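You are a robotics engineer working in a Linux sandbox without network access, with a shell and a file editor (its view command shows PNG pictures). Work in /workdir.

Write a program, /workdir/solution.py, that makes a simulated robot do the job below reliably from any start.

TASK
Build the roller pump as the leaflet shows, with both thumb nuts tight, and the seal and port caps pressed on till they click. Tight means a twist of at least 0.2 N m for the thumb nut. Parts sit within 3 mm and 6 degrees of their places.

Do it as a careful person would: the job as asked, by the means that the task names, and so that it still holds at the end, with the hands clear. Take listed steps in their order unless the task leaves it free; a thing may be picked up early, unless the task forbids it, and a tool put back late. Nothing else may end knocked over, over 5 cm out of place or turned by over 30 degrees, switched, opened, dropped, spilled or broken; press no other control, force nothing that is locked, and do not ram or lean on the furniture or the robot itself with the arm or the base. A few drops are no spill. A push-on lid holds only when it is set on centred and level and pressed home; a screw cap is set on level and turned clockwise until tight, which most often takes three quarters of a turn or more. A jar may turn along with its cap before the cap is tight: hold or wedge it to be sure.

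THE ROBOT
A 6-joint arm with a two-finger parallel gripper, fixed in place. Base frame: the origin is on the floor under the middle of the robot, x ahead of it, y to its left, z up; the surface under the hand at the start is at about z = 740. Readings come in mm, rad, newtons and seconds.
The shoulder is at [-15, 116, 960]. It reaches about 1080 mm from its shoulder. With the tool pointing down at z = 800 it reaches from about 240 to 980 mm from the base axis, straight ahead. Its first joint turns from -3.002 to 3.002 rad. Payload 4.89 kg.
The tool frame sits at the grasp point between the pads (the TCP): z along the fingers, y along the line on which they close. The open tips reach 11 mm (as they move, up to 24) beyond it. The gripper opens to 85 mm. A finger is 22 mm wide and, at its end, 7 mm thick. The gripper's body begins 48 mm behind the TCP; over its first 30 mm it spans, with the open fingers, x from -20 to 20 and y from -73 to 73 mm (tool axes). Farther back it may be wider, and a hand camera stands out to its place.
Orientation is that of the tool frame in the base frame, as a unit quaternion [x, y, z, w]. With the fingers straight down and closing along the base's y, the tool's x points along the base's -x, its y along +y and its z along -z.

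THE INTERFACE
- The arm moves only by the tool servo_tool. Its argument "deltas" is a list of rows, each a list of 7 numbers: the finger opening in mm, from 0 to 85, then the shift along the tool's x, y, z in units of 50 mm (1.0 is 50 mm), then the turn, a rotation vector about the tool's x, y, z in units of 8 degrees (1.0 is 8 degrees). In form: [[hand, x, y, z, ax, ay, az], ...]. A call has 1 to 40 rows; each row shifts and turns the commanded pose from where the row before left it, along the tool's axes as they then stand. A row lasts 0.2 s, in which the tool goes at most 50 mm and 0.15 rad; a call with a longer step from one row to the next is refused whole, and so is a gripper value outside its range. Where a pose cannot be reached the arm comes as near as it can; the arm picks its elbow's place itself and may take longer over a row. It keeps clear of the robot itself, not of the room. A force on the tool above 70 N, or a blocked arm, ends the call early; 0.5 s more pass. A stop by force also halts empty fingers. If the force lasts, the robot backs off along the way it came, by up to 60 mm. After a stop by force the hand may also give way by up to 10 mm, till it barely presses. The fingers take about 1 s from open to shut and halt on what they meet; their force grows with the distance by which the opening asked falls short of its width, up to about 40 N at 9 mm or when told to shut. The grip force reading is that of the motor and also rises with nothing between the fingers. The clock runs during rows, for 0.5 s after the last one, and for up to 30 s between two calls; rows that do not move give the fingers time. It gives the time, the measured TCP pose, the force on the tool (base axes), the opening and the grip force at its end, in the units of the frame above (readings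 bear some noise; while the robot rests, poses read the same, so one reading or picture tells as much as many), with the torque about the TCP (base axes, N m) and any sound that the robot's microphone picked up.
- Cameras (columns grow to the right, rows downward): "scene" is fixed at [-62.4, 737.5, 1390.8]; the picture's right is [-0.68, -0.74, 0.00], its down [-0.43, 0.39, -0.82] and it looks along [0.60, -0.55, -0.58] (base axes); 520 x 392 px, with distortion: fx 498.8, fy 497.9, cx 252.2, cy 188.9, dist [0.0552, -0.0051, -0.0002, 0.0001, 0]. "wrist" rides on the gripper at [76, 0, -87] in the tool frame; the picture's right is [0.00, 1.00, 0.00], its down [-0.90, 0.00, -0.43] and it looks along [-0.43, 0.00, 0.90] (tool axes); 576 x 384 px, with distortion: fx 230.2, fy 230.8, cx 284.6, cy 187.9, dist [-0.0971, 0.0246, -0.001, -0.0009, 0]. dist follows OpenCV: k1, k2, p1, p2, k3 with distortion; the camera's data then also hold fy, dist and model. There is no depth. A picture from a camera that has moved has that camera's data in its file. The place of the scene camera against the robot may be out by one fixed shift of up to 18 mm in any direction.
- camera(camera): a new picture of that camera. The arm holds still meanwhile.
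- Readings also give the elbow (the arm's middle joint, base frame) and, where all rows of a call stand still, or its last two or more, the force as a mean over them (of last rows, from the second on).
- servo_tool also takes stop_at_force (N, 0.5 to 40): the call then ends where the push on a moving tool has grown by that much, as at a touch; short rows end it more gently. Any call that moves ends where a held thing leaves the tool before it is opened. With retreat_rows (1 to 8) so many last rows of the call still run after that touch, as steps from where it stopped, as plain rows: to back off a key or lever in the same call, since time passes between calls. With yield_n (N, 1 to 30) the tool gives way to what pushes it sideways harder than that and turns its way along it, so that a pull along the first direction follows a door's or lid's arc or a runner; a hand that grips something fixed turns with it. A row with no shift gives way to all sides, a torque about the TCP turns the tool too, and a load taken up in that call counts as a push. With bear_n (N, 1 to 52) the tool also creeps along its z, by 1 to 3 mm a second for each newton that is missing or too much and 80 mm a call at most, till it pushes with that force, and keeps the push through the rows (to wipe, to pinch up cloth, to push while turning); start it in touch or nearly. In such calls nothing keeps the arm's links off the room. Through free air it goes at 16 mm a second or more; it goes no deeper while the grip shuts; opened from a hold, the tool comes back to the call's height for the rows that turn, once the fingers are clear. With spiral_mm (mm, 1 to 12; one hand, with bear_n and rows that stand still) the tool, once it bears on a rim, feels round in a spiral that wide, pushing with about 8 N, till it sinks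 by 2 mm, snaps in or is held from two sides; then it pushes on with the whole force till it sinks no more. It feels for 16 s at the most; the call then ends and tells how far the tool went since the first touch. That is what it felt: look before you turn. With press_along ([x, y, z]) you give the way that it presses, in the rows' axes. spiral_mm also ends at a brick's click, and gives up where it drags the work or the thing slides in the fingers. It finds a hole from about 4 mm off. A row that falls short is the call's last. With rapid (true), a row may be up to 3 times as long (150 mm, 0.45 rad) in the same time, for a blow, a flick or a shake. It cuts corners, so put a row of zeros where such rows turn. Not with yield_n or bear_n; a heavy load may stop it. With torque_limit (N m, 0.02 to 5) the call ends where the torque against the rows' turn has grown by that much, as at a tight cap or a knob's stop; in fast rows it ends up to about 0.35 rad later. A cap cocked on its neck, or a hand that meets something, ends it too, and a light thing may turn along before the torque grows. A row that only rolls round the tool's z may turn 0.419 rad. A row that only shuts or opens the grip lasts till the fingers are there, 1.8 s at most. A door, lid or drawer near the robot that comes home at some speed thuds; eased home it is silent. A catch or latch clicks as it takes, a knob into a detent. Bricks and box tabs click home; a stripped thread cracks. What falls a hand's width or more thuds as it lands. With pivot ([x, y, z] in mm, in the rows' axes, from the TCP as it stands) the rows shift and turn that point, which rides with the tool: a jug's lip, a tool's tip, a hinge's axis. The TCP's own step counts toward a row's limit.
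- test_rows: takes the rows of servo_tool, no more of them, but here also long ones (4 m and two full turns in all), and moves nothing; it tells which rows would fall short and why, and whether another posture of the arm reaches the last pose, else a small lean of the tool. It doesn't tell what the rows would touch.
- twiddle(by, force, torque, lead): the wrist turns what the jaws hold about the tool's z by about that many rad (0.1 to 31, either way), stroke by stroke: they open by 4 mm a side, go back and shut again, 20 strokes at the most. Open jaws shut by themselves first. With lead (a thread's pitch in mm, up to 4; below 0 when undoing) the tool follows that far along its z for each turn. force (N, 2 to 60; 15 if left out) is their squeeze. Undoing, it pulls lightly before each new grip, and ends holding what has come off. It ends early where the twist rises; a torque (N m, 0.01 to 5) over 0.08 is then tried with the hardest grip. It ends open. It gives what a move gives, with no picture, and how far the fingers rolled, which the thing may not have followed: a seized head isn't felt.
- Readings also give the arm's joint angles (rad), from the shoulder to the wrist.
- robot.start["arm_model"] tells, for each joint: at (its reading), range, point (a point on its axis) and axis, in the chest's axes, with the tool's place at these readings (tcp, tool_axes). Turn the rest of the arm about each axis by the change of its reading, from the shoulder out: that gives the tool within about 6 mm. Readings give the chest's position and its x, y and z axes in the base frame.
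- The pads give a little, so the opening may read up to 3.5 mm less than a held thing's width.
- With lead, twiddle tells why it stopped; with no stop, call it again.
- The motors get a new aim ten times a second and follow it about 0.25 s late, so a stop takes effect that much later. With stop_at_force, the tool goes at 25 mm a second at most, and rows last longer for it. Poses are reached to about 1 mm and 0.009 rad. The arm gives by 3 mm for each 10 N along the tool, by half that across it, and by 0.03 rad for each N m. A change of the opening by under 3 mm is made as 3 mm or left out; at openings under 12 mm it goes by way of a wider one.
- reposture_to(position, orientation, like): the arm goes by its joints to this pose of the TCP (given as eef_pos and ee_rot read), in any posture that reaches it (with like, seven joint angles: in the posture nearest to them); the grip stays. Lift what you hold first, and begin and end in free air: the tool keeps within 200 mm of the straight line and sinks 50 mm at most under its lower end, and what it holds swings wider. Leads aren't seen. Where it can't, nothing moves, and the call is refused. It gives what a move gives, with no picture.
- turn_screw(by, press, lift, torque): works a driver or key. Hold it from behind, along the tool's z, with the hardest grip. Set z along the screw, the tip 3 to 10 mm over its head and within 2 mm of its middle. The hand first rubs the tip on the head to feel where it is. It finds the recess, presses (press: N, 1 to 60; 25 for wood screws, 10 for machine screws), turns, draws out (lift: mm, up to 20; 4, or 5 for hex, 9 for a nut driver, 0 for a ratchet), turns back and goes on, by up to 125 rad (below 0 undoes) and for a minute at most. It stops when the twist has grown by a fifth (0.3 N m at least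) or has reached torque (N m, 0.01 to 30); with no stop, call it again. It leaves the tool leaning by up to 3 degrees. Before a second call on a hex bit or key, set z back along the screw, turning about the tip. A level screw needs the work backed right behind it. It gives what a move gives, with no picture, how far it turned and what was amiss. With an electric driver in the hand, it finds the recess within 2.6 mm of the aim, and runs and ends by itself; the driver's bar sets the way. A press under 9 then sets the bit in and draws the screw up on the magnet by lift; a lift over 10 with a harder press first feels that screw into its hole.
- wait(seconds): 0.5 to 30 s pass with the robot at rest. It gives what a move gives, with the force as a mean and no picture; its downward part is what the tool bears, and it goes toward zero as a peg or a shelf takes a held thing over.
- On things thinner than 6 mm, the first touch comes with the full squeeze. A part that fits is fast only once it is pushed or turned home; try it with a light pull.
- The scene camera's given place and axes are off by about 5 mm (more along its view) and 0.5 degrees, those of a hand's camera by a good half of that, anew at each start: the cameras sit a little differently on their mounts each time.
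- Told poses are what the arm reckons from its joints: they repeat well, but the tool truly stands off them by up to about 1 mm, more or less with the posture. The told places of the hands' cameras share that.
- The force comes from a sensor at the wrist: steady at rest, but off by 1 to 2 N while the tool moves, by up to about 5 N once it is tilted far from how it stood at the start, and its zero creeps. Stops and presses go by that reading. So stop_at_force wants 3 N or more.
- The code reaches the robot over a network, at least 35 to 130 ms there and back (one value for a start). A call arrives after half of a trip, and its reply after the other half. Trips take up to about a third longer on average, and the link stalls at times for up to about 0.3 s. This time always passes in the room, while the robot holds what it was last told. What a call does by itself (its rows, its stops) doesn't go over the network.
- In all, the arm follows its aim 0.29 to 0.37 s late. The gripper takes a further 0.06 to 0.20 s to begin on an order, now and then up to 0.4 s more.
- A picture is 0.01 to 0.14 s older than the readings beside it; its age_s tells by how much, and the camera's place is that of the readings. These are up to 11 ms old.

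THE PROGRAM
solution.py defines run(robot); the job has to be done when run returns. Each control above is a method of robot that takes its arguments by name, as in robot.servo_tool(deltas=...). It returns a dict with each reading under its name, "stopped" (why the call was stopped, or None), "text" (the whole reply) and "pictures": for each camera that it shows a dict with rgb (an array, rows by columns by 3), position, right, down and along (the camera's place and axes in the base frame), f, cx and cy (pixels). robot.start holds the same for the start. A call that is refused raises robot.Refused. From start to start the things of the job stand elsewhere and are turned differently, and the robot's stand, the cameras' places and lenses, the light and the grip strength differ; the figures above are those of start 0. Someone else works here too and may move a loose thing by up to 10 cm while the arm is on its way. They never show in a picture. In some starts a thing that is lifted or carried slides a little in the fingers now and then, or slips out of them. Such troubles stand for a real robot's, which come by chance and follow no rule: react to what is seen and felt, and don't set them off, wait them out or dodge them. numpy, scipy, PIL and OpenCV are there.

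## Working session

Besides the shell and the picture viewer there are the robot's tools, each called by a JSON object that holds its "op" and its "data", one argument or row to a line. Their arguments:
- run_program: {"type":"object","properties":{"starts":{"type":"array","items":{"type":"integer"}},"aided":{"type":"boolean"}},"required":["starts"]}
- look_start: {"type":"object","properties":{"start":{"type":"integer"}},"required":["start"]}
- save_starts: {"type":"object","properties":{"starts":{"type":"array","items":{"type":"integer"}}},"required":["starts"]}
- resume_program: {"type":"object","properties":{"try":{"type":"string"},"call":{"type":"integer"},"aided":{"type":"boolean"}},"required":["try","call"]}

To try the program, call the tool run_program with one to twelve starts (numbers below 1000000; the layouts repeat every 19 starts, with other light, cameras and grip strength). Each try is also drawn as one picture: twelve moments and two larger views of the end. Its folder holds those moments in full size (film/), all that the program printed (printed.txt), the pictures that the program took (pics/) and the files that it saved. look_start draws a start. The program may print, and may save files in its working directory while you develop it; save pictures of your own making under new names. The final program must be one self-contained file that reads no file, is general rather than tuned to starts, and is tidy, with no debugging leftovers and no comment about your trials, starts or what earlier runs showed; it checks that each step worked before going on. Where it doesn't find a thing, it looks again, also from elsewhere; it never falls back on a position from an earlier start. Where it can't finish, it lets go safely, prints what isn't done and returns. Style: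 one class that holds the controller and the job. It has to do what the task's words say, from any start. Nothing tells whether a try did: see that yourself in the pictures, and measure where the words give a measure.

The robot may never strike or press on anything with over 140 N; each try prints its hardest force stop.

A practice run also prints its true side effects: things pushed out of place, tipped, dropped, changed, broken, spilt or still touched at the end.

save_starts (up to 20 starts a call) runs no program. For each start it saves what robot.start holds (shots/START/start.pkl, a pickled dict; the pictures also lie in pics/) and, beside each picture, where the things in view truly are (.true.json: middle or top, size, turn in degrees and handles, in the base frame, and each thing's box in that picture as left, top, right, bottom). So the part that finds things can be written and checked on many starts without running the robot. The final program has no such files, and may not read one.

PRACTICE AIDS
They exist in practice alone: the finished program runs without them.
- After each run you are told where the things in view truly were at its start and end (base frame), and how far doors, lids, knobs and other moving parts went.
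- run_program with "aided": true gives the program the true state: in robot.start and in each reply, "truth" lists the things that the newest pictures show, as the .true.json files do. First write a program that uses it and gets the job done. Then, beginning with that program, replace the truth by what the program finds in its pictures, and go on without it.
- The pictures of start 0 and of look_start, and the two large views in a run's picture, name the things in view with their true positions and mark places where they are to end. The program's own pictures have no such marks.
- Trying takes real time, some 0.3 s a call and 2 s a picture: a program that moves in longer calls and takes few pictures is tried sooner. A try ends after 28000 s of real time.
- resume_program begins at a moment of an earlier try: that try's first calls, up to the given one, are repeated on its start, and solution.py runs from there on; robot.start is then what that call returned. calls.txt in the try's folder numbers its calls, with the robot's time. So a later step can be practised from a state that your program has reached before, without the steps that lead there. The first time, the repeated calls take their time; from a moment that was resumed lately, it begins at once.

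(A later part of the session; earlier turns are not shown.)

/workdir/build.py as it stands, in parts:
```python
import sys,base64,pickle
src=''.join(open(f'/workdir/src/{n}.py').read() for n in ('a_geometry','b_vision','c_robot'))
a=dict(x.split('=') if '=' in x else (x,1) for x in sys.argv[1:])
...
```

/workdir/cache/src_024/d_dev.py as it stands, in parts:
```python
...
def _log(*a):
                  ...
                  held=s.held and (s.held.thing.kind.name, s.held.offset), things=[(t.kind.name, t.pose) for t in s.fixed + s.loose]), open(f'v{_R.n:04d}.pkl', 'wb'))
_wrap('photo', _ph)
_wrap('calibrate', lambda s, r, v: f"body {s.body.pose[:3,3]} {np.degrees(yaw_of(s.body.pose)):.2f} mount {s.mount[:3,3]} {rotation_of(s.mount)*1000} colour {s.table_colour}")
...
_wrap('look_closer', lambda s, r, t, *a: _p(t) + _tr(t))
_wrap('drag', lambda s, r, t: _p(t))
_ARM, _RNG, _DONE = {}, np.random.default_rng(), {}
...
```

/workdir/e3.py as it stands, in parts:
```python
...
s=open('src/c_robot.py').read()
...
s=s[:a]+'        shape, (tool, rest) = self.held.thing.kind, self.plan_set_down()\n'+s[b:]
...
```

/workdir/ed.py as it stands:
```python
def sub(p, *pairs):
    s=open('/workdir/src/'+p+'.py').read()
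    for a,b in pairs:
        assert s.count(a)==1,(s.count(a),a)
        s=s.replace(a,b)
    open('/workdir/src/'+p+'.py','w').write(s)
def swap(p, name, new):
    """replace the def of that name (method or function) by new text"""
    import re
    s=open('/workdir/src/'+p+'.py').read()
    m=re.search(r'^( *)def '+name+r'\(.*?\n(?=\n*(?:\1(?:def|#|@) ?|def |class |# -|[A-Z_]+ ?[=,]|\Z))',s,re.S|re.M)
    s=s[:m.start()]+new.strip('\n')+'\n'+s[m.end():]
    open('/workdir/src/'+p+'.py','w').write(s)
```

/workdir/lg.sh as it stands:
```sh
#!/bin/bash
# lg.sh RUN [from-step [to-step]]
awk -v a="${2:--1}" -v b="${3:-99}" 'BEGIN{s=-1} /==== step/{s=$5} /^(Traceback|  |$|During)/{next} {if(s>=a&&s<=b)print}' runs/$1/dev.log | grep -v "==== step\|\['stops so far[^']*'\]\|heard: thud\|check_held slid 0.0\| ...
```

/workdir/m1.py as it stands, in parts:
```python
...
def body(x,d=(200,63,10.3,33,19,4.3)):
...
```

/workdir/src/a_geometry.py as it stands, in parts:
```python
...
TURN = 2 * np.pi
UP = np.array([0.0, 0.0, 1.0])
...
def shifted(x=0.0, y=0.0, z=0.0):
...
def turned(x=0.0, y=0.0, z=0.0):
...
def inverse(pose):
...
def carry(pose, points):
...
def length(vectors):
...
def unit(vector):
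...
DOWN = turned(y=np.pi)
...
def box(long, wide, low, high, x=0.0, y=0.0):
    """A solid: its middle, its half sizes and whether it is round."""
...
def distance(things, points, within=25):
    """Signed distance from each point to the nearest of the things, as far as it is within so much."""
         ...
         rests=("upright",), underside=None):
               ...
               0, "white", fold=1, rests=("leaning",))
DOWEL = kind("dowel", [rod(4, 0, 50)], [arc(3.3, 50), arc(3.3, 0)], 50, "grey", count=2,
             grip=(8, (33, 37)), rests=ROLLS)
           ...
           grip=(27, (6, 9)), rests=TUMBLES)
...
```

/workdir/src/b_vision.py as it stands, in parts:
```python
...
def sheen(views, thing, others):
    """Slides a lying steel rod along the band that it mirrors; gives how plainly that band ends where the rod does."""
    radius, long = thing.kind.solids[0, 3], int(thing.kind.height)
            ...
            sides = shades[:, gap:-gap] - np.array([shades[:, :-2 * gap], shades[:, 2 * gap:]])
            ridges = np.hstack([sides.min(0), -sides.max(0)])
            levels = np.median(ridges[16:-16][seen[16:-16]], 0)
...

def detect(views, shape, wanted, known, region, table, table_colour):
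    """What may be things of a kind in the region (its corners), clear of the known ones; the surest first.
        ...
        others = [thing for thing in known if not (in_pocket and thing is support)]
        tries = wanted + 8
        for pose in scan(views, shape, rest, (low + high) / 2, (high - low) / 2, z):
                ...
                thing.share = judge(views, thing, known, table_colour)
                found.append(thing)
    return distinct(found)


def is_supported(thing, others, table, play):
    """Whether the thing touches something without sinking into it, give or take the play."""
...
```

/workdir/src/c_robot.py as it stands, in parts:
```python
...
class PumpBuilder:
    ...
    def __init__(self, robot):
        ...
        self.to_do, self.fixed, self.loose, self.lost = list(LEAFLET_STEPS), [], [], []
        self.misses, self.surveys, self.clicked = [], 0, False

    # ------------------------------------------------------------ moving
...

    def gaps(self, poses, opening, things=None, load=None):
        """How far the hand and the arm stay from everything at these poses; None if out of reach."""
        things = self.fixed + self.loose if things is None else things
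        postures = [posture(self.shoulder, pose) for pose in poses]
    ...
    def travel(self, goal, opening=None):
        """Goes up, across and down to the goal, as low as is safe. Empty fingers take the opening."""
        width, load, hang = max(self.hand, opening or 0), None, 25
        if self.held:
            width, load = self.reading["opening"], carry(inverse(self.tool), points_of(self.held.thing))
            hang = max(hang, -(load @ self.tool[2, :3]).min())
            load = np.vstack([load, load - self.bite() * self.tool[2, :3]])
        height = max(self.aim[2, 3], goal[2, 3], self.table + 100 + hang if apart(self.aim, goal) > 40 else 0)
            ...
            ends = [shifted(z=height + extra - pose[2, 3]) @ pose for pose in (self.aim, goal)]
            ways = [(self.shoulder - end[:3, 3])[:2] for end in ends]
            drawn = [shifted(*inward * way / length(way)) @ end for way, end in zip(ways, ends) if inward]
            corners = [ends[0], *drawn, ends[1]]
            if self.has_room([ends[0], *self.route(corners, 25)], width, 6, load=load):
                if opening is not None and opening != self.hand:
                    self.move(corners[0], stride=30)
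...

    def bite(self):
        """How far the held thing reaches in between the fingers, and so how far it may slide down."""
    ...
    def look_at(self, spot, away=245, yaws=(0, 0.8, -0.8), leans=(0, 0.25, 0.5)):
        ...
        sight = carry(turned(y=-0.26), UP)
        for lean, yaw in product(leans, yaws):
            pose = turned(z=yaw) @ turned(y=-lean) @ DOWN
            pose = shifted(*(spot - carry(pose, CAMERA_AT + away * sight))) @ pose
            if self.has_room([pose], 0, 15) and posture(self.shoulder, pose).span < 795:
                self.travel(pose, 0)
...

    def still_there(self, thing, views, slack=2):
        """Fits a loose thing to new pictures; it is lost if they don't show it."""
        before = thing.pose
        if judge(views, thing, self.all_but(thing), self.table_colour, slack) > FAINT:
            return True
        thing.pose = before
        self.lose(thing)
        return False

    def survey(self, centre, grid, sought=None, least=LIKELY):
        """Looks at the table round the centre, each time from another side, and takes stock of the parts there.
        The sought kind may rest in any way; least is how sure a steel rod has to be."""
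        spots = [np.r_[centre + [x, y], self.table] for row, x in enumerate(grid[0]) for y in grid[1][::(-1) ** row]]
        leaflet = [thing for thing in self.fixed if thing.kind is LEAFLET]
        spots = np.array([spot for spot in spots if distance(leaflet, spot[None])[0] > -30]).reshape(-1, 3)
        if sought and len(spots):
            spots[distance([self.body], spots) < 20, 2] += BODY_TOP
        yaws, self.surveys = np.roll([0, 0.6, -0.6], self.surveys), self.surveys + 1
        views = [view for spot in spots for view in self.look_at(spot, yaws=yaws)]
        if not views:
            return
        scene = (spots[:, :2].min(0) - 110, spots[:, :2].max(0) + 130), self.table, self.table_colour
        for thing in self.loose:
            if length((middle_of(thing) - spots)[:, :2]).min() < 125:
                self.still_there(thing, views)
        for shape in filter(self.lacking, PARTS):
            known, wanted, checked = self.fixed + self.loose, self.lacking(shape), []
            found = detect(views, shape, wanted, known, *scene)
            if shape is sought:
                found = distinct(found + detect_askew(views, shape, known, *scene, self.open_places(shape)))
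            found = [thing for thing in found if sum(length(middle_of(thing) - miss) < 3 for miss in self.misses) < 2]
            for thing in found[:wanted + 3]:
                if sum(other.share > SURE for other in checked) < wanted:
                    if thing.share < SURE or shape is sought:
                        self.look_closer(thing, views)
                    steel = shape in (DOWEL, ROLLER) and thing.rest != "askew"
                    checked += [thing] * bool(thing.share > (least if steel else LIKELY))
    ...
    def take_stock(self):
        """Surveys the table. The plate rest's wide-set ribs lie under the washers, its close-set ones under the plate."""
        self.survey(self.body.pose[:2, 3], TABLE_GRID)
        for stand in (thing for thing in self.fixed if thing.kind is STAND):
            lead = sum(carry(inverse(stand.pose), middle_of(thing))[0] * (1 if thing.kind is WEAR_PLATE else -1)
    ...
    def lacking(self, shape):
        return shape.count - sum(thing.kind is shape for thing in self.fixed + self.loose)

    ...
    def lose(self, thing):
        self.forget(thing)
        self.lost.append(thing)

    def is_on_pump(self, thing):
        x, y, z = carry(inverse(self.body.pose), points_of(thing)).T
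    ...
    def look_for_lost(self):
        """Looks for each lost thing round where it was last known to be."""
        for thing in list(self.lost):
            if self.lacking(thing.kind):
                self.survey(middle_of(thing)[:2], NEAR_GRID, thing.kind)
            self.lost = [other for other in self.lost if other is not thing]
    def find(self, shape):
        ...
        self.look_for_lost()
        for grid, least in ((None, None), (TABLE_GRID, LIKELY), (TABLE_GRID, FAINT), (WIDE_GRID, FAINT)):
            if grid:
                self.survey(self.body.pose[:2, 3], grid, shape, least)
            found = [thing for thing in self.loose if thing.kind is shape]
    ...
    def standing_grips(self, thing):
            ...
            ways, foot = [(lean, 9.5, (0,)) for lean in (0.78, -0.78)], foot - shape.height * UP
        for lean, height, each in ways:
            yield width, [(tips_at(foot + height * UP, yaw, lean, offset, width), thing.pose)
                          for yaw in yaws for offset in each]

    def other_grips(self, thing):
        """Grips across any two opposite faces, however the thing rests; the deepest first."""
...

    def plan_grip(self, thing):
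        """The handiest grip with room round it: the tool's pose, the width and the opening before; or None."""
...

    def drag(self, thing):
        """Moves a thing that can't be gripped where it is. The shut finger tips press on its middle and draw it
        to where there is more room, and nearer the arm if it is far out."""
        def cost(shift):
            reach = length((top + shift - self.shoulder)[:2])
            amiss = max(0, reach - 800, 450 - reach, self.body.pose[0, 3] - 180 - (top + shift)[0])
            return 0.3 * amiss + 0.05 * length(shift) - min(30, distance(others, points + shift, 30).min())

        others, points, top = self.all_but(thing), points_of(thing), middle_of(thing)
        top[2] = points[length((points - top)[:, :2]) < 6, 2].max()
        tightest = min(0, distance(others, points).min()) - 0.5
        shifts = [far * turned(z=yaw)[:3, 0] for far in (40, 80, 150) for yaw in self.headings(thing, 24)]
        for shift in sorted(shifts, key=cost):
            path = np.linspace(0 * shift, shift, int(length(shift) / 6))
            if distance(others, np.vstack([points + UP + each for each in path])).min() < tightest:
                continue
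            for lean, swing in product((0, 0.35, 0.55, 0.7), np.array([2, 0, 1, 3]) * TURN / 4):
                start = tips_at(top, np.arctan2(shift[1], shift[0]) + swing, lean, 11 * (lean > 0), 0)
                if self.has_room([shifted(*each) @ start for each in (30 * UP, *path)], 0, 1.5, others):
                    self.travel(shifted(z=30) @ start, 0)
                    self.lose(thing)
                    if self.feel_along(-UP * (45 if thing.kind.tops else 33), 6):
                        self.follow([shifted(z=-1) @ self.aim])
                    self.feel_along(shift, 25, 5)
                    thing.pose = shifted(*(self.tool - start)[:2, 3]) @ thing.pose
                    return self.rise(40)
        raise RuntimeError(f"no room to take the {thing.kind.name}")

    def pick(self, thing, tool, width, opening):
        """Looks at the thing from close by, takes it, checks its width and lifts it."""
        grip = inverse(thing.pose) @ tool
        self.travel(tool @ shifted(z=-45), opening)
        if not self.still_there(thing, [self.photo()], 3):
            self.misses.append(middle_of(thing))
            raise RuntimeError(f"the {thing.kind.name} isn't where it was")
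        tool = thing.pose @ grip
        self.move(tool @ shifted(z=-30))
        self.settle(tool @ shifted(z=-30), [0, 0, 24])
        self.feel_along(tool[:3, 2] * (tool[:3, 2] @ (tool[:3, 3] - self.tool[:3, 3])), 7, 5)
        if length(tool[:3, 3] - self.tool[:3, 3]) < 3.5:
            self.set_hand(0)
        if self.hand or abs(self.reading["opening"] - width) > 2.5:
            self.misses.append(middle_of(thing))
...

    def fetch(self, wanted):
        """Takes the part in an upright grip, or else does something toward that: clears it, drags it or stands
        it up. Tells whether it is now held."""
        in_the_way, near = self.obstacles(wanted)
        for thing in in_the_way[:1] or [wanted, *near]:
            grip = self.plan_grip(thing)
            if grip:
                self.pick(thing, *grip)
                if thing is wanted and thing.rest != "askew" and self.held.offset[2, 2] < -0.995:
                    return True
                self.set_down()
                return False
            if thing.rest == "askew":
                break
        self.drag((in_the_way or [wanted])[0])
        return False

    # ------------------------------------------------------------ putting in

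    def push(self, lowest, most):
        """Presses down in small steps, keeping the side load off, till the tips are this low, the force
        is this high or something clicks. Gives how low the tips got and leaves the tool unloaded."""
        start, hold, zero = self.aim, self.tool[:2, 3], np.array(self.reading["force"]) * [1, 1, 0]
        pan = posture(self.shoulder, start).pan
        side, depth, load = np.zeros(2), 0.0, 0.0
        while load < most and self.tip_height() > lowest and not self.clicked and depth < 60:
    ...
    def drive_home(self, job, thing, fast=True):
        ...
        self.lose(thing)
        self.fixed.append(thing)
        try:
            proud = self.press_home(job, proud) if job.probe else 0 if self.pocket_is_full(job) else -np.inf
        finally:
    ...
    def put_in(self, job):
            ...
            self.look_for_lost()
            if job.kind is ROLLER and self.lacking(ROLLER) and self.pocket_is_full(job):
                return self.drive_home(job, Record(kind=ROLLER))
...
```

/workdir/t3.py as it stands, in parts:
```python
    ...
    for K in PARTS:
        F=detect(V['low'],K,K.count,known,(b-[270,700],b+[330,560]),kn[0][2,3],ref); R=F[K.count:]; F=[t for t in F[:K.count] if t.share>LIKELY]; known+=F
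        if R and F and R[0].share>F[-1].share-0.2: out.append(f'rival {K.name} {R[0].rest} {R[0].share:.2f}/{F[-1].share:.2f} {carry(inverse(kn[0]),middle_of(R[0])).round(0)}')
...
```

View /workdir/v/a.png

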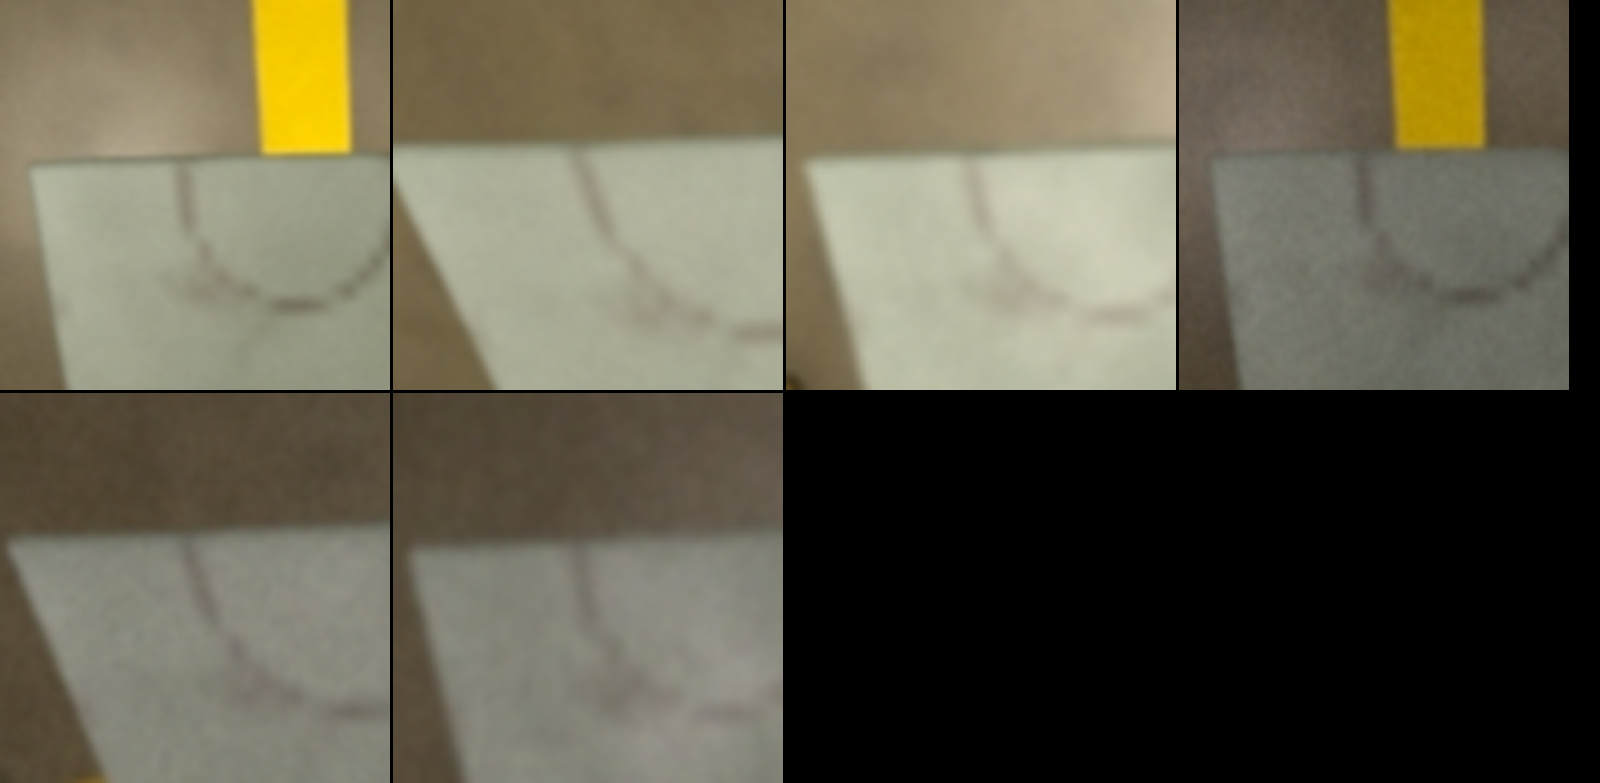

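```bash
cd /workdir && cat > x.py <<'EOF'
from ed import *
sub('b_vision',("ridges = np.hstack([sides.min(0), -sides.max(0)])","ridges = np.hstack([sides.min(0), -0.25 * sides.max(0)])"),
('''    """Slides a lying steel rod along the band that it mirrors; gives how plainly that band ends where the rod does."""''',
 '''    """Slides a lying steel rod along its band, a bright one or, on white, a very dark one.
    Gives how plainly that band runs all along the rod and ends with it."""'''))
sub('c_robot',
("        self.misses, self.surveys, self.clicked = [], 0, False\n",
 "        self.stock, self.misses, self.strayed = None, [], set()\n        self.surveys, self.clicked = 0, False\n"),
# travel
('''        width, load, hang = max(self.hand, opening or 0), None, 25
        if self.held:
            width, load = self.reading["opening"], carry(inverse(self.tool), points_of(self.held.thing))
            hang = max(hang, -(load @ self.tool[2, :3]).min())
''','''        width, load, hang = max(self.hand, opening or 0), None, 85 if self.lacking(ROTOR) and self.stock else 25
        if self.held:
            width, load = self.reading["opening"], carry(inverse(self.tool), points_of(self.held.thing))
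            hang = max(25, -(load @ self.tool[2, :3]).min())
'''),
('''            ways = [(self.shoulder - end[:3, 3])[:2] for end in ends]
            drawn = [shifted(*inward * way / length(way)) @ end for way, end in zip(ways, ends) if inward]
            corners = [ends[0], *drawn, ends[1]]
            if self.has_room([ends[0], *self.route(corners, 25)], width, 6, load=load):
''','''            drawn = [shifted(*inward * unit((self.shoulder - end[:3, 3])[:2])) @ end for end in ends if inward]
            corners = [self.within_reach(ends[0], self.aim), *drawn, self.within_reach(ends[1], goal)]
            if self.has_room([corners[0], *self.route(corners, 25)], width, 6, load=load):
'''),
('''    def bite(self):''','''    def within_reach(self, high, low):
        """The highest pose from one down to the other that the arm reaches."""
        return next((pose for pose in np.linspace(high, low, 8) if posture(self.shoulder, pose).reachable), low)

    def bite(self):'''))
swap('c_robot','still_there','''
    def still_there(self, thing, views, slack=2):
        """Fits a loose thing to new pictures, if they show it."""
        before = thing.pose
        if judge(views, thing, self.all_but(thing), self.table_colour, slack) > FAINT:
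            return True
        thing.pose = before
        return False

    def is_scenery(self, thing):
        """Whether the first pictures show the same in this place, though all parts of the kind then lay elsewhere."""
        places = [place for shape, place in self.stock.parts if shape is thing.kind] if self.stock else []
        if len(places) < thing.kind.count or length(places - middle_of(thing)).min() < 12:
            return False
        then = Record(kind=thing.kind, pose=thing.pose, rest=thing.rest)
        return judge(self.stock.views, then, self.stock.fixtures, self.table_colour) > 0.55 * thing.share

    def times_missed(self, thing):
        return sum(length(middle_of(thing) - miss) < 4 for miss in self.misses)

    def is_credible(self, thing):
        return (thing.share > SURE or self.times_missed(thing) < 2) and not self.is_scenery(thing)

    def confirmed(self, found, wanted, views, least, suspicious):
        """So many of the finds as are wanted, the best after a closer look at the doubtful ones."""
        checked = []
        for thing in islice(filter(self.is_credible, found), wanted + 3):
            if sum(other.share > SURE for other in checked) < wanted:
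                if thing.share < SURE or suspicious:
                    self.look_closer(thing, views)
                steel = thing.kind in (DOWEL, ROLLER) and thing.rest != "askew"
                if thing.share > (least if steel else LIKELY) and self.is_credible(thing):
                    thing.share -= 0.05 * self.times_missed(thing)
                    checked.append(thing)
        return distinct(checked)[:wanted]
''')
swap('c_robot','survey','''
    def survey(self, centre, grid, sought=None, least=LIKELY):
        """Looks at the table round the centre, each time from another side, and notes the parts there.
        The sought kind may rest in any way; least is how sure a steel rod has to be. Gives the pictures."""
        spots = [np.r_[centre + [x, y], self.table] for row, x in enumerate(grid[0]) for y in grid[1][::(-1) ** row]]
        leaflet = [thing for thing in self.fixed if thing.kind is LEAFLET]
        spots = np.array([spot for spot in spots if distance(leaflet, spot[None])[0] > -30]).reshape(-1, 3)
        if sought and len(spots):
            spots[distance([self.body], spots) < 20, 2] += BODY_TOP + 25 * (sought is ROTOR)
        yaws, self.surveys = np.roll([0, 0.6, -0.6], self.surveys), self.surveys + 1
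        views = [view for spot in spots for view in self.look_at(spot, yaws=yaws)]
        if not views:
            return views
        scene = (spots[:, :2].min(0) - 110, spots[:, :2].max(0) + 130), self.table, self.table_colour
        for thing in self.loose:
            if length((middle_of(thing) - spots)[:, :2]).min() < 125 and not self.still_there(thing, views):
                self.lose(thing)
        for shape in filter(self.lacking, PARTS):
            known, wanted = self.fixed + self.loose, self.lacking(shape)
            found = detect(views, shape, wanted, known, *scene, self.is_credible)
            if shape is sought:
                found = distinct(found + detect_askew(views, shape, known, *scene, self.open_places(shape)))
            self.loose += self.confirmed(found, wanted, views, least, shape is sought)
        return views
''')
sub('c_robot',
('''        self.survey(self.body.pose[:2, 3], TABLE_GRID)
        for stand''','''        views = self.survey(self.body.pose[:2, 3], TABLE_GRID)
        self.stock = Record(views=views, fixtures=list(self.fixed),
                            parts=[(thing.kind, middle_of(thing)) for thing in self.loose])
        for stand'''),
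("        return shape.count - sum(thing.kind is shape for thing in self.fixed + self.loose)","        return max(0, shape.count - sum(thing.kind is shape for thing in self.fixed + self.loose))"),
('''        self.forget(thing)
        self.lost.append(thing)
''','''        self.forget(thing)
        self.lost.append(thing)
        self.strayed.add(thing.kind.name)
'''),
('''        for grid, least in ((None, None), (TABLE_GRID, LIKELY), (TABLE_GRID, FAINT), (WIDE_GRID, FAINT)):
            if grid:
''','''        for grid, least in ((None, None), (TABLE_GRID, LIKELY), (WIDE_GRID, LIKELY), (TABLE_GRID, FAINT)):
            if least == FAINT:
                self.misses = []
            if grid:
'''),
('''        if not self.still_there(thing, [self.photo()], 3):
            self.misses.append(middle_of(thing))
''','''        if not self.still_there(thing, [self.photo()], 3) and not self.times_missed(thing):
            self.misses.append(middle_of(thing))
            self.lose(thing)
'''),
('''        if length(tool[:3, 3] - self.tool[:3, 3]) < 3.5:
            self.set_hand(0)
''','''        for squeeze in (max(0, width - 7), 0):
            if length(tool[:3, 3] - self.tool[:3, 3]) < 3.5 and self.reading["opening"] > width - 3.5:
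                self.set_hand(squeeze)
'''),
("            if job.kind is ROLLER and self.lacking(ROLLER) and self.pocket_is_full(job):","            if job.kind is ROLLER and ROLLER.name in self.strayed and self.pocket_is_full(job):"),
)
sub('b_vision',
('''def detect(views, shape, wanted, known, region, table, table_colour):''','''def detect(views, shape, wanted, known, region, table, table_colour, is_credible):'''),
('''                found.append(thing)
    return distinct(found)


def is_supported''','''                if thing.share > FAINT and is_credible(thing):
                    found.append(thing)
    return distinct(found)


def is_supported'''))
EOF
python3 x.py && sed -i 's/kn\[0\]\[2,3\],ref); R=/kn[0][2,3],ref,lambda t:True); R=/' t3.py && python3 build.py && grep -n "self.lose(" src/c_robot.py
```

```text
311:                self.lose(thing)
459:                    self.lose(thing)
473:            self.lose(thing)
484:            self.lose(thing)
560:                self.lose(thing)
714:            self.lose(held.thing)
772:        self.lose(thing)
811:            self.lose(self.held.thing)
```

```bash
cd /workdir && cat > x.py <<'EOF'
from ed import *
sub('b_vision',("tries = wanted + 8","tries = wanted + 11"))
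sub('c_robot',
('''        self.lost.append(thing)
        self.strayed.add(thing.kind.name)
''','''        self.lost.append(thing)
'''),
('''        for thing in list(self.lost):
            if self.lacking''','''        for thing in list(self.lost):
            self.strayed.add(thing.kind.name)
            if self.lacking'''),
('''        self.fixed.append(thing)
        self.to_do = [''','''        self.fixed.append(thing)
        self.loose = [other for other in self.loose if not is_double(other, [thing])]
        self.to_do = ['''),
("        self.surveys, self.clicked = 0, False\n","        self.surveys, self.fumbled, self.clicked = 0, False, False\n"),
('''            self.lose(thing)
            self.set_hand(opening)
''','''            self.lose(thing)
            self.fumbled = True
            self.set_hand(opening)
'''),
('''        self.forget(thing)
        self.held = Record(''','''        self.forget(thing)
        self.fumbled = False
        self.held = Record('''))
swap('c_robot','plan_grip','''
    def plan_grip(self, thing, ways):
        """The handiest of such grips with room round it: the tool's pose, the width and the opening before; or None."""
        for least in (2.2, 1.2):
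            for (width, choices), spare in product(ways(thing), (16, 10, 7)):
                lower = shifted(z=tip_reach(width) - tip_reach(width + spare))
                best = self.best_pose([(tool @ lower, pose) for tool, pose in choices], width + spare, least, 45)
                if best:
                    thing.pose = best[1]
                    return best[0] @ inverse(lower), width, width + spare
        return None

    def usual_grips(self, thing):
        return {"askew": lambda _: [], "lying": self.lying_grips}.get(thing.rest, self.standing_grips)(thing)
''')
swap('c_robot','drag','''
    def drag(self, thing):
        """Presses the shut finger tips on the middle of a low thing and draws it to where there is more room, and
        nearer the arm if it is far out. A lying thing goes lengthwise if it can. Tells whether there was room to."""
        def cost(shift):
            reach = length((top + shift - self.shoulder)[:2])
            amiss = max(0, reach - 800, 450 - reach, self.body.pose[0, 3] - 180 - (top + shift)[0])
            rolling = length(np.cross(thing.pose[:3, 2], unit(shift))) * (thing.rest == "lying")
            return (0.3 * amiss + 0.05 * length(shift) + 15 * rolling
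                    - min(30, distance(others, points + shift, 30).min()))

        others, points, top = self.all_but(thing), points_of(thing), middle_of(thing)
        if self.is_on_pump(thing) or np.ptp(points[:, 2]) > 1.5 * np.ptp(points[:, :2], axis=0).max():
            return False
        top[2] = points[length((points - top)[:, :2]) < 6, 2].max()
        tightest = min(0, distance(others, points).min()) - 0.5
        yaws = np.r_[self.headings(thing, 24), np.arctan2(*thing.pose[1::-1, 2]) + [0, np.pi]]
        for shift in sorted((far * turned(z=yaw)[:3, 0] for far in (40, 80, 150) for yaw in yaws), key=cost):
            path = np.linspace(0 * shift, shift, int(length(shift) / 6))
            if cost(shift) > cost(1e-3 * UP) + 15 * self.fumbled:
                break
            if distance(others, np.vstack([points + UP + each for each in path])).min() < tightest:
                continue
            for lean, swing in product((0, 0.35, 0.55, 0.7), np.array([2, 0, 1, 3]) * TURN / 4):
                start = tips_at(top, np.arctan2(shift[1], shift[0]) + swing, lean, 11 * (lean > 0), 0)
                if self.has_room([shifted(*each) @ start for each in (30 * UP, *path)], 0, 1.5, others):
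                    self.travel(shifted(z=30) @ start, 0)
                    self.lose(thing)
                    self.fumbled = False
                    if self.feel_along(-UP * (45 if thing.kind.tops else 33), 6):
                        self.follow([shifted(z=-1) @ self.aim])
                    self.feel_along(shift, 25, 5)
                    thing.pose = shifted(*(self.tool - start)[:2, 3]) @ thing.pose
                    self.rise(40)
                    return True
        return False
''')
swap('c_robot','fetch','''
    def fetch(self, wanted):
        """Takes the part in an upright grip, or else does something toward that: stands it up, clears other things
        away or drags it. Tells whether it is now held."""
        in_the_way, near = self.obstacles(wanted)
        first = (in_the_way or [wanted])[0]
        if self.fumbled and self.times_missed(first, 15) and self.drag(first):
            return False
        for thing, ways in ((first, self.usual_grips), *((other, self.usual_grips) for other in near if not in_the_way
                                                         and wanted.rest != "askew"),
                            (first, None if first.rest != "askew" else self.other_grips), (first, self.other_grips),
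                            *((other, self.usual_grips) for other in near), (first, None)):
            grip = ways and self.plan_grip(thing, ways)
            if grip:
                self.pick(thing, *grip)
                if thing is wanted and thing.rest != "askew" and self.held.offset[2, 2] < -0.995:
                    return True
                self.set_down()
                return False
            if not ways and self.drag(thing):
                return False
        self.misses.append(middle_of(first))
        self.lose(first)
        raise RuntimeError(f"no room to take the {first.kind.name}")
''')
EOF
echo
```

```text
(no output)
```

```bash
cd /workdir && W=210 ./lg.sh 024_start39 13 13 | head -30; W=200 ./lg.sh 024_start43 1 1 | sed -n 1,24p
```

```text
[865] plan_grip washer [ 476 -187 756] 0.88 lean 0 w 22 +16 tool in thing [ 0 0 22.8]
[876] pick share 0.78 w 21.9 offset [-0.3 -0 23.4]
[876] FORCED DROP mid 19 of 27
[877] LOST washer at [-36 -5 149] in body; body [660 150]
[877] PRINT the washer slipped (last judged 0.78)
[898] look_closer washer askew [604 129 746] 0.76 tilt 26 (truth d [-0 -0 -0] tilt 154)
[898] survey [655 186] 6 spots for washer, 6 loose, lacking []: washer askew [604 129 746] 0.76
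[898] plan_grip washer askew [604 129 746] 0.76 lean 23 w 22.0 +16.0 tool in thing [ 1.2 0.1 25.8]
[904] reply servo_tool [] ['', 'stopped in row 1: the force on the tool passed its limit at 70 N '] w 0.0 F [-0.5, -1.8, 0.9]
[907] PRINT the fingers missed the washer (last judged 0.82)
[925] look_closer washer [601 140 742] 0.90 tilt 0
[925] survey [604 129] 6 spots for washer, 6 loose, lacking []: 
[925] plan_grip washer [601 140 742] 0.90 lean 9 w 22 +16 tool in thing [-11.1 -0 26.3]
[935] PRINT the fingers missed the washer (last judged 0.87)
[957] look_closer washer askew [660 106 817] 0.00 tilt 7 (truth d [-0 0 3] tilt 0)
[961] look_closer washer [601 140 742] 0.85 tilt 0 (truth d [-0 -0 0] tilt 180)
[961] survey [601 141] 6 spots for washer, 6 loose, lacking []: 
[961] plan_grip washer [601 140 742] 0.85 lean 9 w 22 +16 tool in thing [-11.1 -0 26.3]
[971] PRINT the fingers missed the washer (last judged 0.87)
[993] look_closer washer askew [660 106 819] 0.87 tilt 5 (truth d [0 0 1] tilt 0)
[993] survey [601 140] 6 spots for washer, 6 loose, lacking []: washer askew [660 106 819] 0.87
[993] plan_grip washer askew [660 106 819] 0.87 lean 0 w 22.0 +10.0 tool in thing [ 2.2 -0.4 25.7]
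[1000] pick share 0.85 w 21.9 offset [ 0 0 25.7]
[1009] look_closer washer [560 110 742] 0.82 tilt 0 (truth d [-0 -0 0] tilt 0)
[1009] plan_grip washer [560 110 742] 0.82 lean 0 w 22 +16 tool in thing [-0 -0 24.6]
[1020] pick share 0.80 w 21.9 offset [ 0.3 -0 24.4]
[1024] insert foot 78.1 (release 79) off [0.6 0.7] F [-0.3, -1.4, 0.5]
[1029] feel_top 82.3 for 82.1
[164] plan_grip dowel [653 407 772] 0.64 lean 0 w 8 +16 tool in thing [-0 -0 57.4]
[171] pick share 0.56 w 8.1 offset [ 0.3 0 57.9]
[171] FORCED DROP late 14 of 18
[172] LOST dowel at [-33 -20 118] in body; body [710 200]
[172] PRINT the dowel slipped (last judged 0.56)
[193] look_closer dowel askew [893 15 780] 0.00 tilt 147 (truth d [-202 152 9] tilt 179)
[201] look_closer dowel askew [711 244 810] 0.65 tilt 1 (truth d [-20 -77 -21] tilt 179)
[205] look_closer roller [645 240 751] 0.47 tilt 0 (truth d [0 0 1] tilt 0)
[209] look_closer roller lying [550 39 751] 0.07 tilt 90 (truth d [ 75 138 1] tilt 0)
[213] look_closer roller lying [566 34 759] 0.11 tilt 90 (truth d [ 59 143 -7] tilt 0)
[217] look_closer roller [672 293 759] 0.15 tilt 0 (truth d [56 21 1] tilt 0)
[217] survey [690 233] 6 spots for dowel, 18 loose, lacking []: dowel askew [711 244 810] 0.65 | roller [645 240 751] 0.47
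[217] plan_grip dowel askew [711 244 810] 0.65 lean 0 w 8.0 +16.0 tool in thing [ 0.5 -0 62.4]
[229] reply servo_tool [] ['stopped in row 5: the held thing left the tool; the commanded pose is now the measured one'] w 0.0 F [-1.0, -0.4, 1.2]
[229] LOST dowel at [-44 -0 149] in body; body [710 200]
[229] PRINT the dowel slipped (last judged 0.71)
[246] look_closer dowel lying [654 241 743] 0.33 tilt 90 (truth d [ 1 -0 1] tilt 90)
[250] look_closer dowel lying [536 40 757] 0.09 tilt 90 (truth d [155 127 32] tilt 179)
[254] look_closer dowel lying [538 38 749] 0.08 tilt 90 (truth d [153 129 40] tilt 179)
[262] look_closer dowel askew [706 242 820] 0.16 tilt 13 (truth d [-15 -75 -31] tilt 179)
[262] survey [710 244] 6 spots for dowel, 17 loose, lacking ['dowel']: roller [645 240 751] 0.47
[310] look_closer dowel askew [932 410 768] 0.54 tilt 29 (truth d [-277 -169 -24] tilt 90)
[318] look_closer dowel askew [886 15 792] 0.28 tilt 24 (truth d [-195 152 -3] tilt 179)
[324] look_closer dowel askew [944 335 803] 0.15 tilt 35 (truth d [-253 -168 -14] tilt 179)
```

```bash
cd /workdir && cat > x.py <<'EOF'
from ed import *
sub('b_vision',("tries = wanted + 8","tries = wanted + 11"))
sub('c_robot',
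('''        self.lost.append(thing)
        self.strayed.add(thing.kind.name)
''','''        self.lost.append(thing)
'''),
('''        for thing in list(self.lost):
            if self.lacking''','''        for thing in list(self.lost):
            self.strayed.add(thing.kind.name)
            if self.lacking'''),
('''        self.fixed.append(thing)
        self.to_do = [''','''        self.fixed.append(thing)
        self.loose = [other for other in self.loose if not is_double(other, [thing])]
        self.to_do = ['''),
('''    def times_missed(self, thing):
        return sum(length(middle_of(thing) - miss) < 4 for miss in self.misses)
''','''    def times_missed(self, thing, within=4):
        return sum(length(middle_of(thing) - miss) < within for miss in self.misses)
'''),
('''    def is_on_pump(''','''    def miss(self, thing):
        """Notes that the thing couldn't be taken where it seemed to be."""
        self.misses.append(middle_of(thing))
        self.lose(thing)

    def is_on_pump('''),
('''            self.misses.append(middle_of(thing))
            self.lose(thing)
            raise RuntimeError(f"the {thing.kind.name} isn't where''','''            self.miss(thing)
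            raise RuntimeError(f"the {thing.kind.name} isn't where'''),
('''            self.misses.append(middle_of(thing))
            self.lose(thing)
            self.set_hand(opening)
''','''            self.miss(thing)
            self.set_hand(opening)
'''),
('''        for lean, height, each in ways:
            yield width, [(tips_at(foot + height * UP, yaw, lean, offset, width), thing.pose)
                          for yaw in yaws for offset in each]
''','''        for lean, height, each in ways:
            if height < shape.height - 2.5:
                yield width, [(tips_at(foot + height * UP, yaw, lean, offset, width), thing.pose)
                              for yaw in yaws for offset in each]
'''))
swap('c_robot','drag','''
    def drag(self, thing):
        """Presses the shut finger tips on the middle of a thing and draws it to where there is more room, and nearer
        the arm if it is far out. A lying thing goes lengthwise if it can. Tells whether there was room to."""
        def cost(shift):
            reach = length((top + shift - self.shoulder)[:2])
            amiss = max(0, reach - 800, 450 - reach, self.body.pose[0, 3] - 180 - (top + shift)[0])
            rolling = length(np.cross(thing.pose[:3, 2], unit(shift))) * (thing.rest == "lying")
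            room = min(30, distance(others, points + shift, 30).min())
            return 0.3 * amiss + 0.05 * length(shift) + 15 * rolling - room

        others, points, top = self.all_but(thing), points_of(thing), middle_of(thing)
        top[2] = points[length((points - top)[:, :2]) < 6, 2].max()
        tightest = min(0, distance(others, points).min()) - 0.5
        yaws = np.r_[self.headings(thing, 24), np.arctan2(*thing.pose[1::-1, 2]) + [0, np.pi]]
        for shift in sorted((far * turned(z=yaw)[:3, 0] for far in (40, 80, 150) for yaw in yaws), key=cost):
            path = np.linspace(0 * shift, shift, int(length(shift) / 6))
            if distance(others, np.vstack([points + UP + each for each in path])).min() < tightest:
                continue
            for lean, swing in product((0, 0.35, 0.55, 0.7), np.array([2, 0, 1, 3]) * TURN / 4):
                start = tips_at(top, np.arctan2(shift[1], shift[0]) + swing, lean, 11 * (lean > 0), 0)
                if self.has_room([shifted(*each) @ start for each in (30 * UP, *path)], 0, 1.5, others):
                    self.travel(shifted(z=30) @ start, 0)
                    self.miss(thing)
                    if self.feel_along(-UP * (45 if thing.kind.tops else 33), 6):
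                        self.follow([shifted(z=-1) @ self.aim])
                    self.feel_along(shift, 25, 5)
                    thing.pose = shifted(*(self.tool - start)[:2, 3]) @ thing.pose
                    self.rise(40)
                    return True
        return False
''')
swap('c_robot','obstacles','''
    def neighbours(self, thing):
        """The loose things close to this one, the closest first."""
        gaps = [(distance([other], points_of(thing)).min(), other) for other in self.loose if other is not thing]
        return [other for gap, other in sorted(gaps, key=lambda entry: entry[0]) if gap < 22]

    def obstacles(self, wanted):
        """The other loose things that lie on the wanted part or on the pump."""
        riders = [other for other in self.neighbours(wanted) if wanted.kind.tops or other.kind.tops
                  if distance([wanted], middle_of(other)[None] - 12 * UP)[0] < 3
                  and middle_of(other)[2] > middle_of(wanted)[2] + 3]
        return riders + [other for other in self.loose if other is not wanted and self.is_on_pump(other)]
''')
swap('c_robot','fetch','''
    def fetch(self, wanted):
        """Takes the part in an upright grip, or else does something toward that: stands it up, clears other things
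        away or drags it. Tells whether it is now held."""
        first = (self.obstacles(wanted) or [wanted])[0]
        if self.times_missed(first, 15) % 3 == 2 and not self.is_on_pump(first) and self.drag(first):
            return False
        for thing in [first, *self.neighbours(first)]:
            grip = self.plan_grip(thing)
            if grip:
                self.pick(thing, *grip)
                if thing is wanted and thing.rest != "askew" and self.held.offset[2, 2] < -0.995:
                    return True
                self.set_down()
                return False
        if not self.drag(first):
            self.miss(first)
            raise RuntimeError(f"no room to take the {first.kind.name}")
        return False
''')
EOF
python3 x.py && python3 build.py && sed -n '/def pick/,/def check_held/p' src/c_robot.py && cat t16.py | head -50
```

```text
    def pick(self, thing, tool, width, opening):
        """Looks at the thing from close by, takes it, checks its width and lifts it."""
        grip = inverse(thing.pose) @ tool
        self.travel(tool @ shifted(z=-45), opening)
        if not self.still_there(thing, [self.photo()], 3) and not self.times_missed(thing):
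            self.miss(thing)
            raise RuntimeError(f"the {thing.kind.name} isn't where it was")
        tool = thing.pose @ grip
        self.move(tool @ shifted(z=-30))
        self.settle(tool @ shifted(z=-30), [0, 0, 24])
        self.feel_along(tool[:3, 2] * (tool[:3, 2] @ (tool[:3, 3] - self.tool[:3, 3])), 7, 5)
        for squeeze in (max(0, width - 7), 0):
            if length(tool[:3, 3] - self.tool[:3, 3]) < 3.5 and self.reading["opening"] > width - 3.5:
                self.set_hand(squeeze)
        if self.hand or abs(self.reading["opening"] - width) > 2.5:
            self.miss(thing)
            self.set_hand(opening)
            self.move(tool @ shifted(z=-45))
            raise RuntimeError(f"the fingers missed the {thing.kind.name}")
        self.forget(thing)
        self.held = Record(thing=thing, offset=squared_up(thing, self.tool), width=self.reading["opening"])
        if thing.kind is NUT and self.job_under(thing):
            self.unscrew()
        self.rise(20)

    def check_held(self, view):
from plan import *
class Fake:
    Refused=KeyError
    def __init__(s,b): s.b=b; s.pose=b.tool.copy(); s.w=0
    def servo_tool(s,deltas,**k):
        for r in deltas:
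            assert length(np.array(r[1:4]))<=1.001 and length(np.array(r[4:]))*np.radians(8)<=0.15,r
            s.pose=s.pose@shifted(*np.array(r[1:4])*50)@turned(*np.array(r[4:])*np.radians(8))
        w=max(deltas[-1][0],s.w)
        return dict(eef_pos=s.pose[:3,3],ee_rot=Rotation.from_matrix(s.pose[:3,:3]).as_quat(),opening=w,text='',stopped=None,force=[0,0,0])
def case(name,K,pose,rest='askew',s=0,done=3):
    b=builder(s); b.robot=Fake(b); b.reading=dict(opening=0); b.clicked=False
    for job in LEAFLET_STEPS[:done]:
        b.forget([t for t in b.loose if t.kind is job.kind][0]); b.fixed.append(Record(kind=job.kind,pose=b.place_of(job)))
    t=[t for t in b.loose if t.kind is K][0]; t.pose=b.body.pose@pose; t.rest=rest
    b.loose=[o for o in b.loose if o is t or distance([o],points_of(t)).min()>0]
    b.still_there=lambda *a:True; b.photo=lambda:None; b.look_closer=lambda *a:None
    out=[]
    for i in range(4):
        t0=time.time(); g=b.plan_grip(t); dt=time.time()-t0
        if g is None:
            p=t.pose.copy(); t0=time.time()
            try: b.drag(t); out.append(f'NONE {dt:.0f}s drag {((t.pose-p)[:3,3]@b.body.pose[:3,:3]).round(0)} {time.time()-t0:.0f}s')
            except RuntimeError as e: out.append(f'NONE {dt:.0f}s {e}')
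            break
        sh=b.set_hand
        def set_hand(o): b.robot.w=g[1] if o==0 else 0; sh(o)
        b.set_hand=set_hand; b.pick(t,*g); out.append(f'grip {dt:.0f}s lean {np.degrees(np.arccos(min(1,-g[0][2,2]))):.0f} w {g[1]} bite {b.bite():.0f}')
        if t.rest!='askew' and b.held.offset[2,2]<-0.995: break
        try: b.set_down(); out.append(f"down {t.rest} {middle_of(t).round(0)} {time.time()-t0:.0f}s")
        except RuntimeError as e: out.append(str(e)); break
        b.set_hand=sh
    print(name,'|',' | '.join(out),flush=True)
T=turned; S=shifted
case('wear leaning on body by end',WEAR_PLATE,S(0,-85,18)@T(z=1.57)@T(y=-0.35))
case('wear on base plate edge',WEAR_PLATE,S(0,-70,4)@T(x=0.15))
case('wear leaning on body side',WEAR_PLATE,S(0,-52,22)@T(x=0.75))
case('wear on dowels',WEAR_PLATE,S(0,5,58)@T(x=-0.6)@T(z=0.1))
case('ring inverted',CAM_RING,S(0,-120,0)@rest_pose(CAM_RING,'inverted'),'inverted')
case('cover inverted',COVER,S(0,-120,0)@rest_pose(COVER,'inverted'),'inverted')
case('dowel by base',DOWEL,S(0,-53,0)@rest_pose(DOWEL,'lying'),'lying',done=0)
case('dowel on base',DOWEL,S(0,-37,8)@rest_pose(DOWEL,'lying'),'lying',done=0)
case('dowel leaning on base',DOWEL,S(0,-85,4)@T(z=1.57)@T(y=1.35),done=0)
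case('roller on base',ROLLER,S(0,-39,8)@rest_pose(ROLLER,'lying'),'lying')
case('roller on ring',ROLLER,S(0,-18,66)@rest_pose(ROLLER,'lying'),'lying',done=6)
case('bushing on base',BUSHING,S(0,-43,8)@rest_pose(BUSHING,'lying'),'lying',done=2)
case('rotor leaning',ROTOR,S(0,-110,8)@T(z=1.57)@T(y=1.1))
case('rotor tilted in ring',ROTOR,S(-6,0,45)@T(y=0.3),done=5)
case('washer on base',WASHER,S(0,-44,8),'upright')
case('nut inverted',NUT,S(0,-120,0)@rest_pose(NUT,'inverted'),'inverted')
```

```bash
cd /workdir && cat > x.py <<'EOF'
from ed import *
sub('a_geometry',
('''DOWEL = kind("dowel"''','''HEAP = kind("room over the pump", [box(130, 70, BODY_TOP, 155)])
DOWEL = kind("dowel"'''))
sub('c_robot',
("85 if self.lacking(ROTOR) and self.stock else 25","25"),
("hang = max(25, -(load","hang = max(hang, -(load"),
(" += BODY_TOP + 25 * (sought is ROTOR)"," += BODY_TOP"),
('''    def gaps(self, poses''','''    def everything(self):
        """All known things, and the room over the pump while a tall part that may stand there is missing."""
        astray = self.stock and not self.held and any(map(self.lacking, (CAM_RING, ROTOR, COVER)))
        return self.fixed + self.loose + [Record(kind=HEAP, pose=self.body.pose)] * bool(astray)

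    def gaps(self, poses'''),
("things = self.fixed + self.loose if things is None else things","things = self.everything() if things is None else things"),
('''        for lean, yaw in product(leans, yaws):
            pose = turned(z=yaw) @ turned(y=-lean) @ DOWN
            pose = shifted(*(spot - carry(pose, CAMERA_AT + away * sight))) @ pose
''','''        for lean, farther, yaw in product(leans, (0, 45) if self.stock else (0,), yaws):
            pose = turned(z=yaw) @ turned(y=-lean) @ DOWN
            pose = shifted(*(spot - carry(pose, CAMERA_AT + (away + farther) * sight))) @ pose
'''),
('''        for squeeze in (max(0, width - 7), 0):
''','''        for squeeze in (width - 7, 0) if abs(tool[2, 1]) > 0.1 and width > 10 else (0,):
'''))
EOF
python3 x.py && cat > s1.py <<'EOF'

def _scen(s):
    def tr(t):
        s.look_for_lost()
    def get(k): return max((t for t in s.loose if t.kind is k), key=lambda t: t.share)
    def safe(name, f):
        _log('#### scenario', name)
        try: f()
        except (RuntimeError, LookupError, ValueError, s.robot.Refused) as e:
            _log('SCEN FAIL', repr(e)); s.recover()
    def dragit(k, t=None):
        t = t or get(k); a = middle_of(t); ok = s.drag(t); b = middle_of(t); s.look_for_lost()
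        c = min((middle_of(o) for o in s.loose if o.kind is k), key=lambda m: length(m - b))
        _log('DRAGGED', k.name, ok, 'from', a.round(0), 'hand', (b - a).round(0), 'thing', (c - a).round(0))
    def hold(k):
        for _ in range(6):
            s.look_for_lost()
            if s.fetch(s.find(k)): return
    def put(k, x, y, z=0, lie=False):
        hold(k); t = s.held.thing; hd = inverse(s.held.offset)
        C = [(s.body.pose @ shifted(x, y, z + 1) @ turned(z=a) @ hd, None) for a in np.linspace(0, TURN, 24, False)]
        if lie: C = [(s.body.pose @ shifted(x, y, z + 6) @ turned(y=0.6) @ turned(z=a) @ hd, None) for a in np.linspace(0, TURN, 24, False)]
        T = s.best_pose(C, s.held.width + 7, 0.3)[0]
        s.travel(shifted(z=25) @ T); s.move(T); t = s.let_go(); s.rise(40); s.lose(t); s.look_for_lost()
        return min((o for o in s.loose if o.kind is k), key=lambda o: length(middle_of(o) - middle_of(t)))
    def nut():
        job = LEAFLET_STEPS[14]; s.to_do = [job]; hold(NUT); s.insert(job); t = s.held.thing; s.held = None
        s.read(s.robot.twiddle(by=12, lead=THREAD_PITCH, torque=NUT_TORQUE)); s.aim, s.hand = s.tool.copy(), s.reading['opening']
        t.pose = s.tool @ shifted(z=0) @ inverse(s.tool) @ shifted(z=-2.4) @ t.pose; t.rest, t.share = 'stuck', 1.0
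        s.rise(30); s.loose.append(t); _log('under', s.job_under(t) is not None, t.pose[2, 3] - s.table)
        s.job_under = lambda t: True
        s.fetch(t); del s.job_under; s.set_down()
    safe('cover', lambda: (hold(COVER), s.set_down()))
    safe('washer', lambda: dragit(WASHER, put(WASHER, 70, -63)))
    safe('washer again', lambda: (hold(WASHER), s.set_down()))
    safe('dowel', lambda: dragit(DOWEL, put(DOWEL, -40, -75, lie=True)))
    safe('nut', nut)
    safe('ring', lambda: dragit(CAM_RING))
    safe('bushing', lambda: dragit(BUSHING))
def _build(s):
    s.persist(s.get_bearings); s.persist(s.take_stock); _scen(s); s.withdraw()
PumpBuilder.build = _build
EOF
sed -i "s/_wrap('drag', lambda s, r, t: _p(t))/_wrap('drag', lambda s, r, t: f'{r} ' + _p(t) + f\" F {s.reading['force']}\")/" src/d_dev.py; sed -i "s/^_wrap('photo', _ph)/_wrap('photo', _ph)\n_wrap('is_scenery', lambda s, r, t: None)/; s/_wrap('is_scenery', lambda s, r, t: None)//" src/d_dev.py; python3 build.py dev special=s1.py && cat plan.py | head -20
```

```text
from dev import *
exec(open('/workdir/src/c_robot.py').read())
def builder(s):
    b=PumpBuilder.__new__(PumpBuilder); M=pickle.load(open(f'cache/map{s}.pkl','rb'))
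    T=[Record(kind=KN[k],pose=p,rest=r,share=0.8) for k,p,r in M]
    b.fixed=[T[0],T[3],T[1],T[2]]; b.loose=T[4:]; b.body=T[0]; b.table=T[0].pose[2,3]; b.shoulder=np.array([60,0,960.]); b.held=None; b.lost=[]; b.misses=[]; b.to_do=list(LEAFLET_STEPS)
    b.survey=lambda *a:None; b.take_stock()
    b.tool=shifted(600,100,900)@DOWN; b.aim=b.tool.copy(); b.hand=0
    return b
if __name__=='__main__':
  for s in map(int,sys.argv[1:]):
    b=builder(s); out=[]
    for job in LEAFLET_STEPS:
        t=max([t for t in b.loose if t.kind is job.kind],key=lambda t:t.share); t0=time.time()
        g=b.plan_grip(t); dt=time.time()-t0
        lean=None if g is None else np.degrees(np.arccos(min(1,-g[0][2,2])))
        if g is None or lean>1 or t.kind is WASHER and abs((inverse(t.pose)@g[0])[2,3]-22.8)>.2 or g[2]-g[1]<16: out.append(f"{t.kind.name} {t.rest if t.rest!='upright' else ''} {carry(inverse(b.body.pose),middle_of(t)).round(0)} "+('NONE' if g is None else f"lean {lean:.0f} +{g[2]-g[1]}")+f" {dt:.0f}s")
        b.forget(t); b.fixed.append(Record(kind=job.kind,pose=b.place_of(job)))
    print(s,' | '.join(out),flush=True)
```

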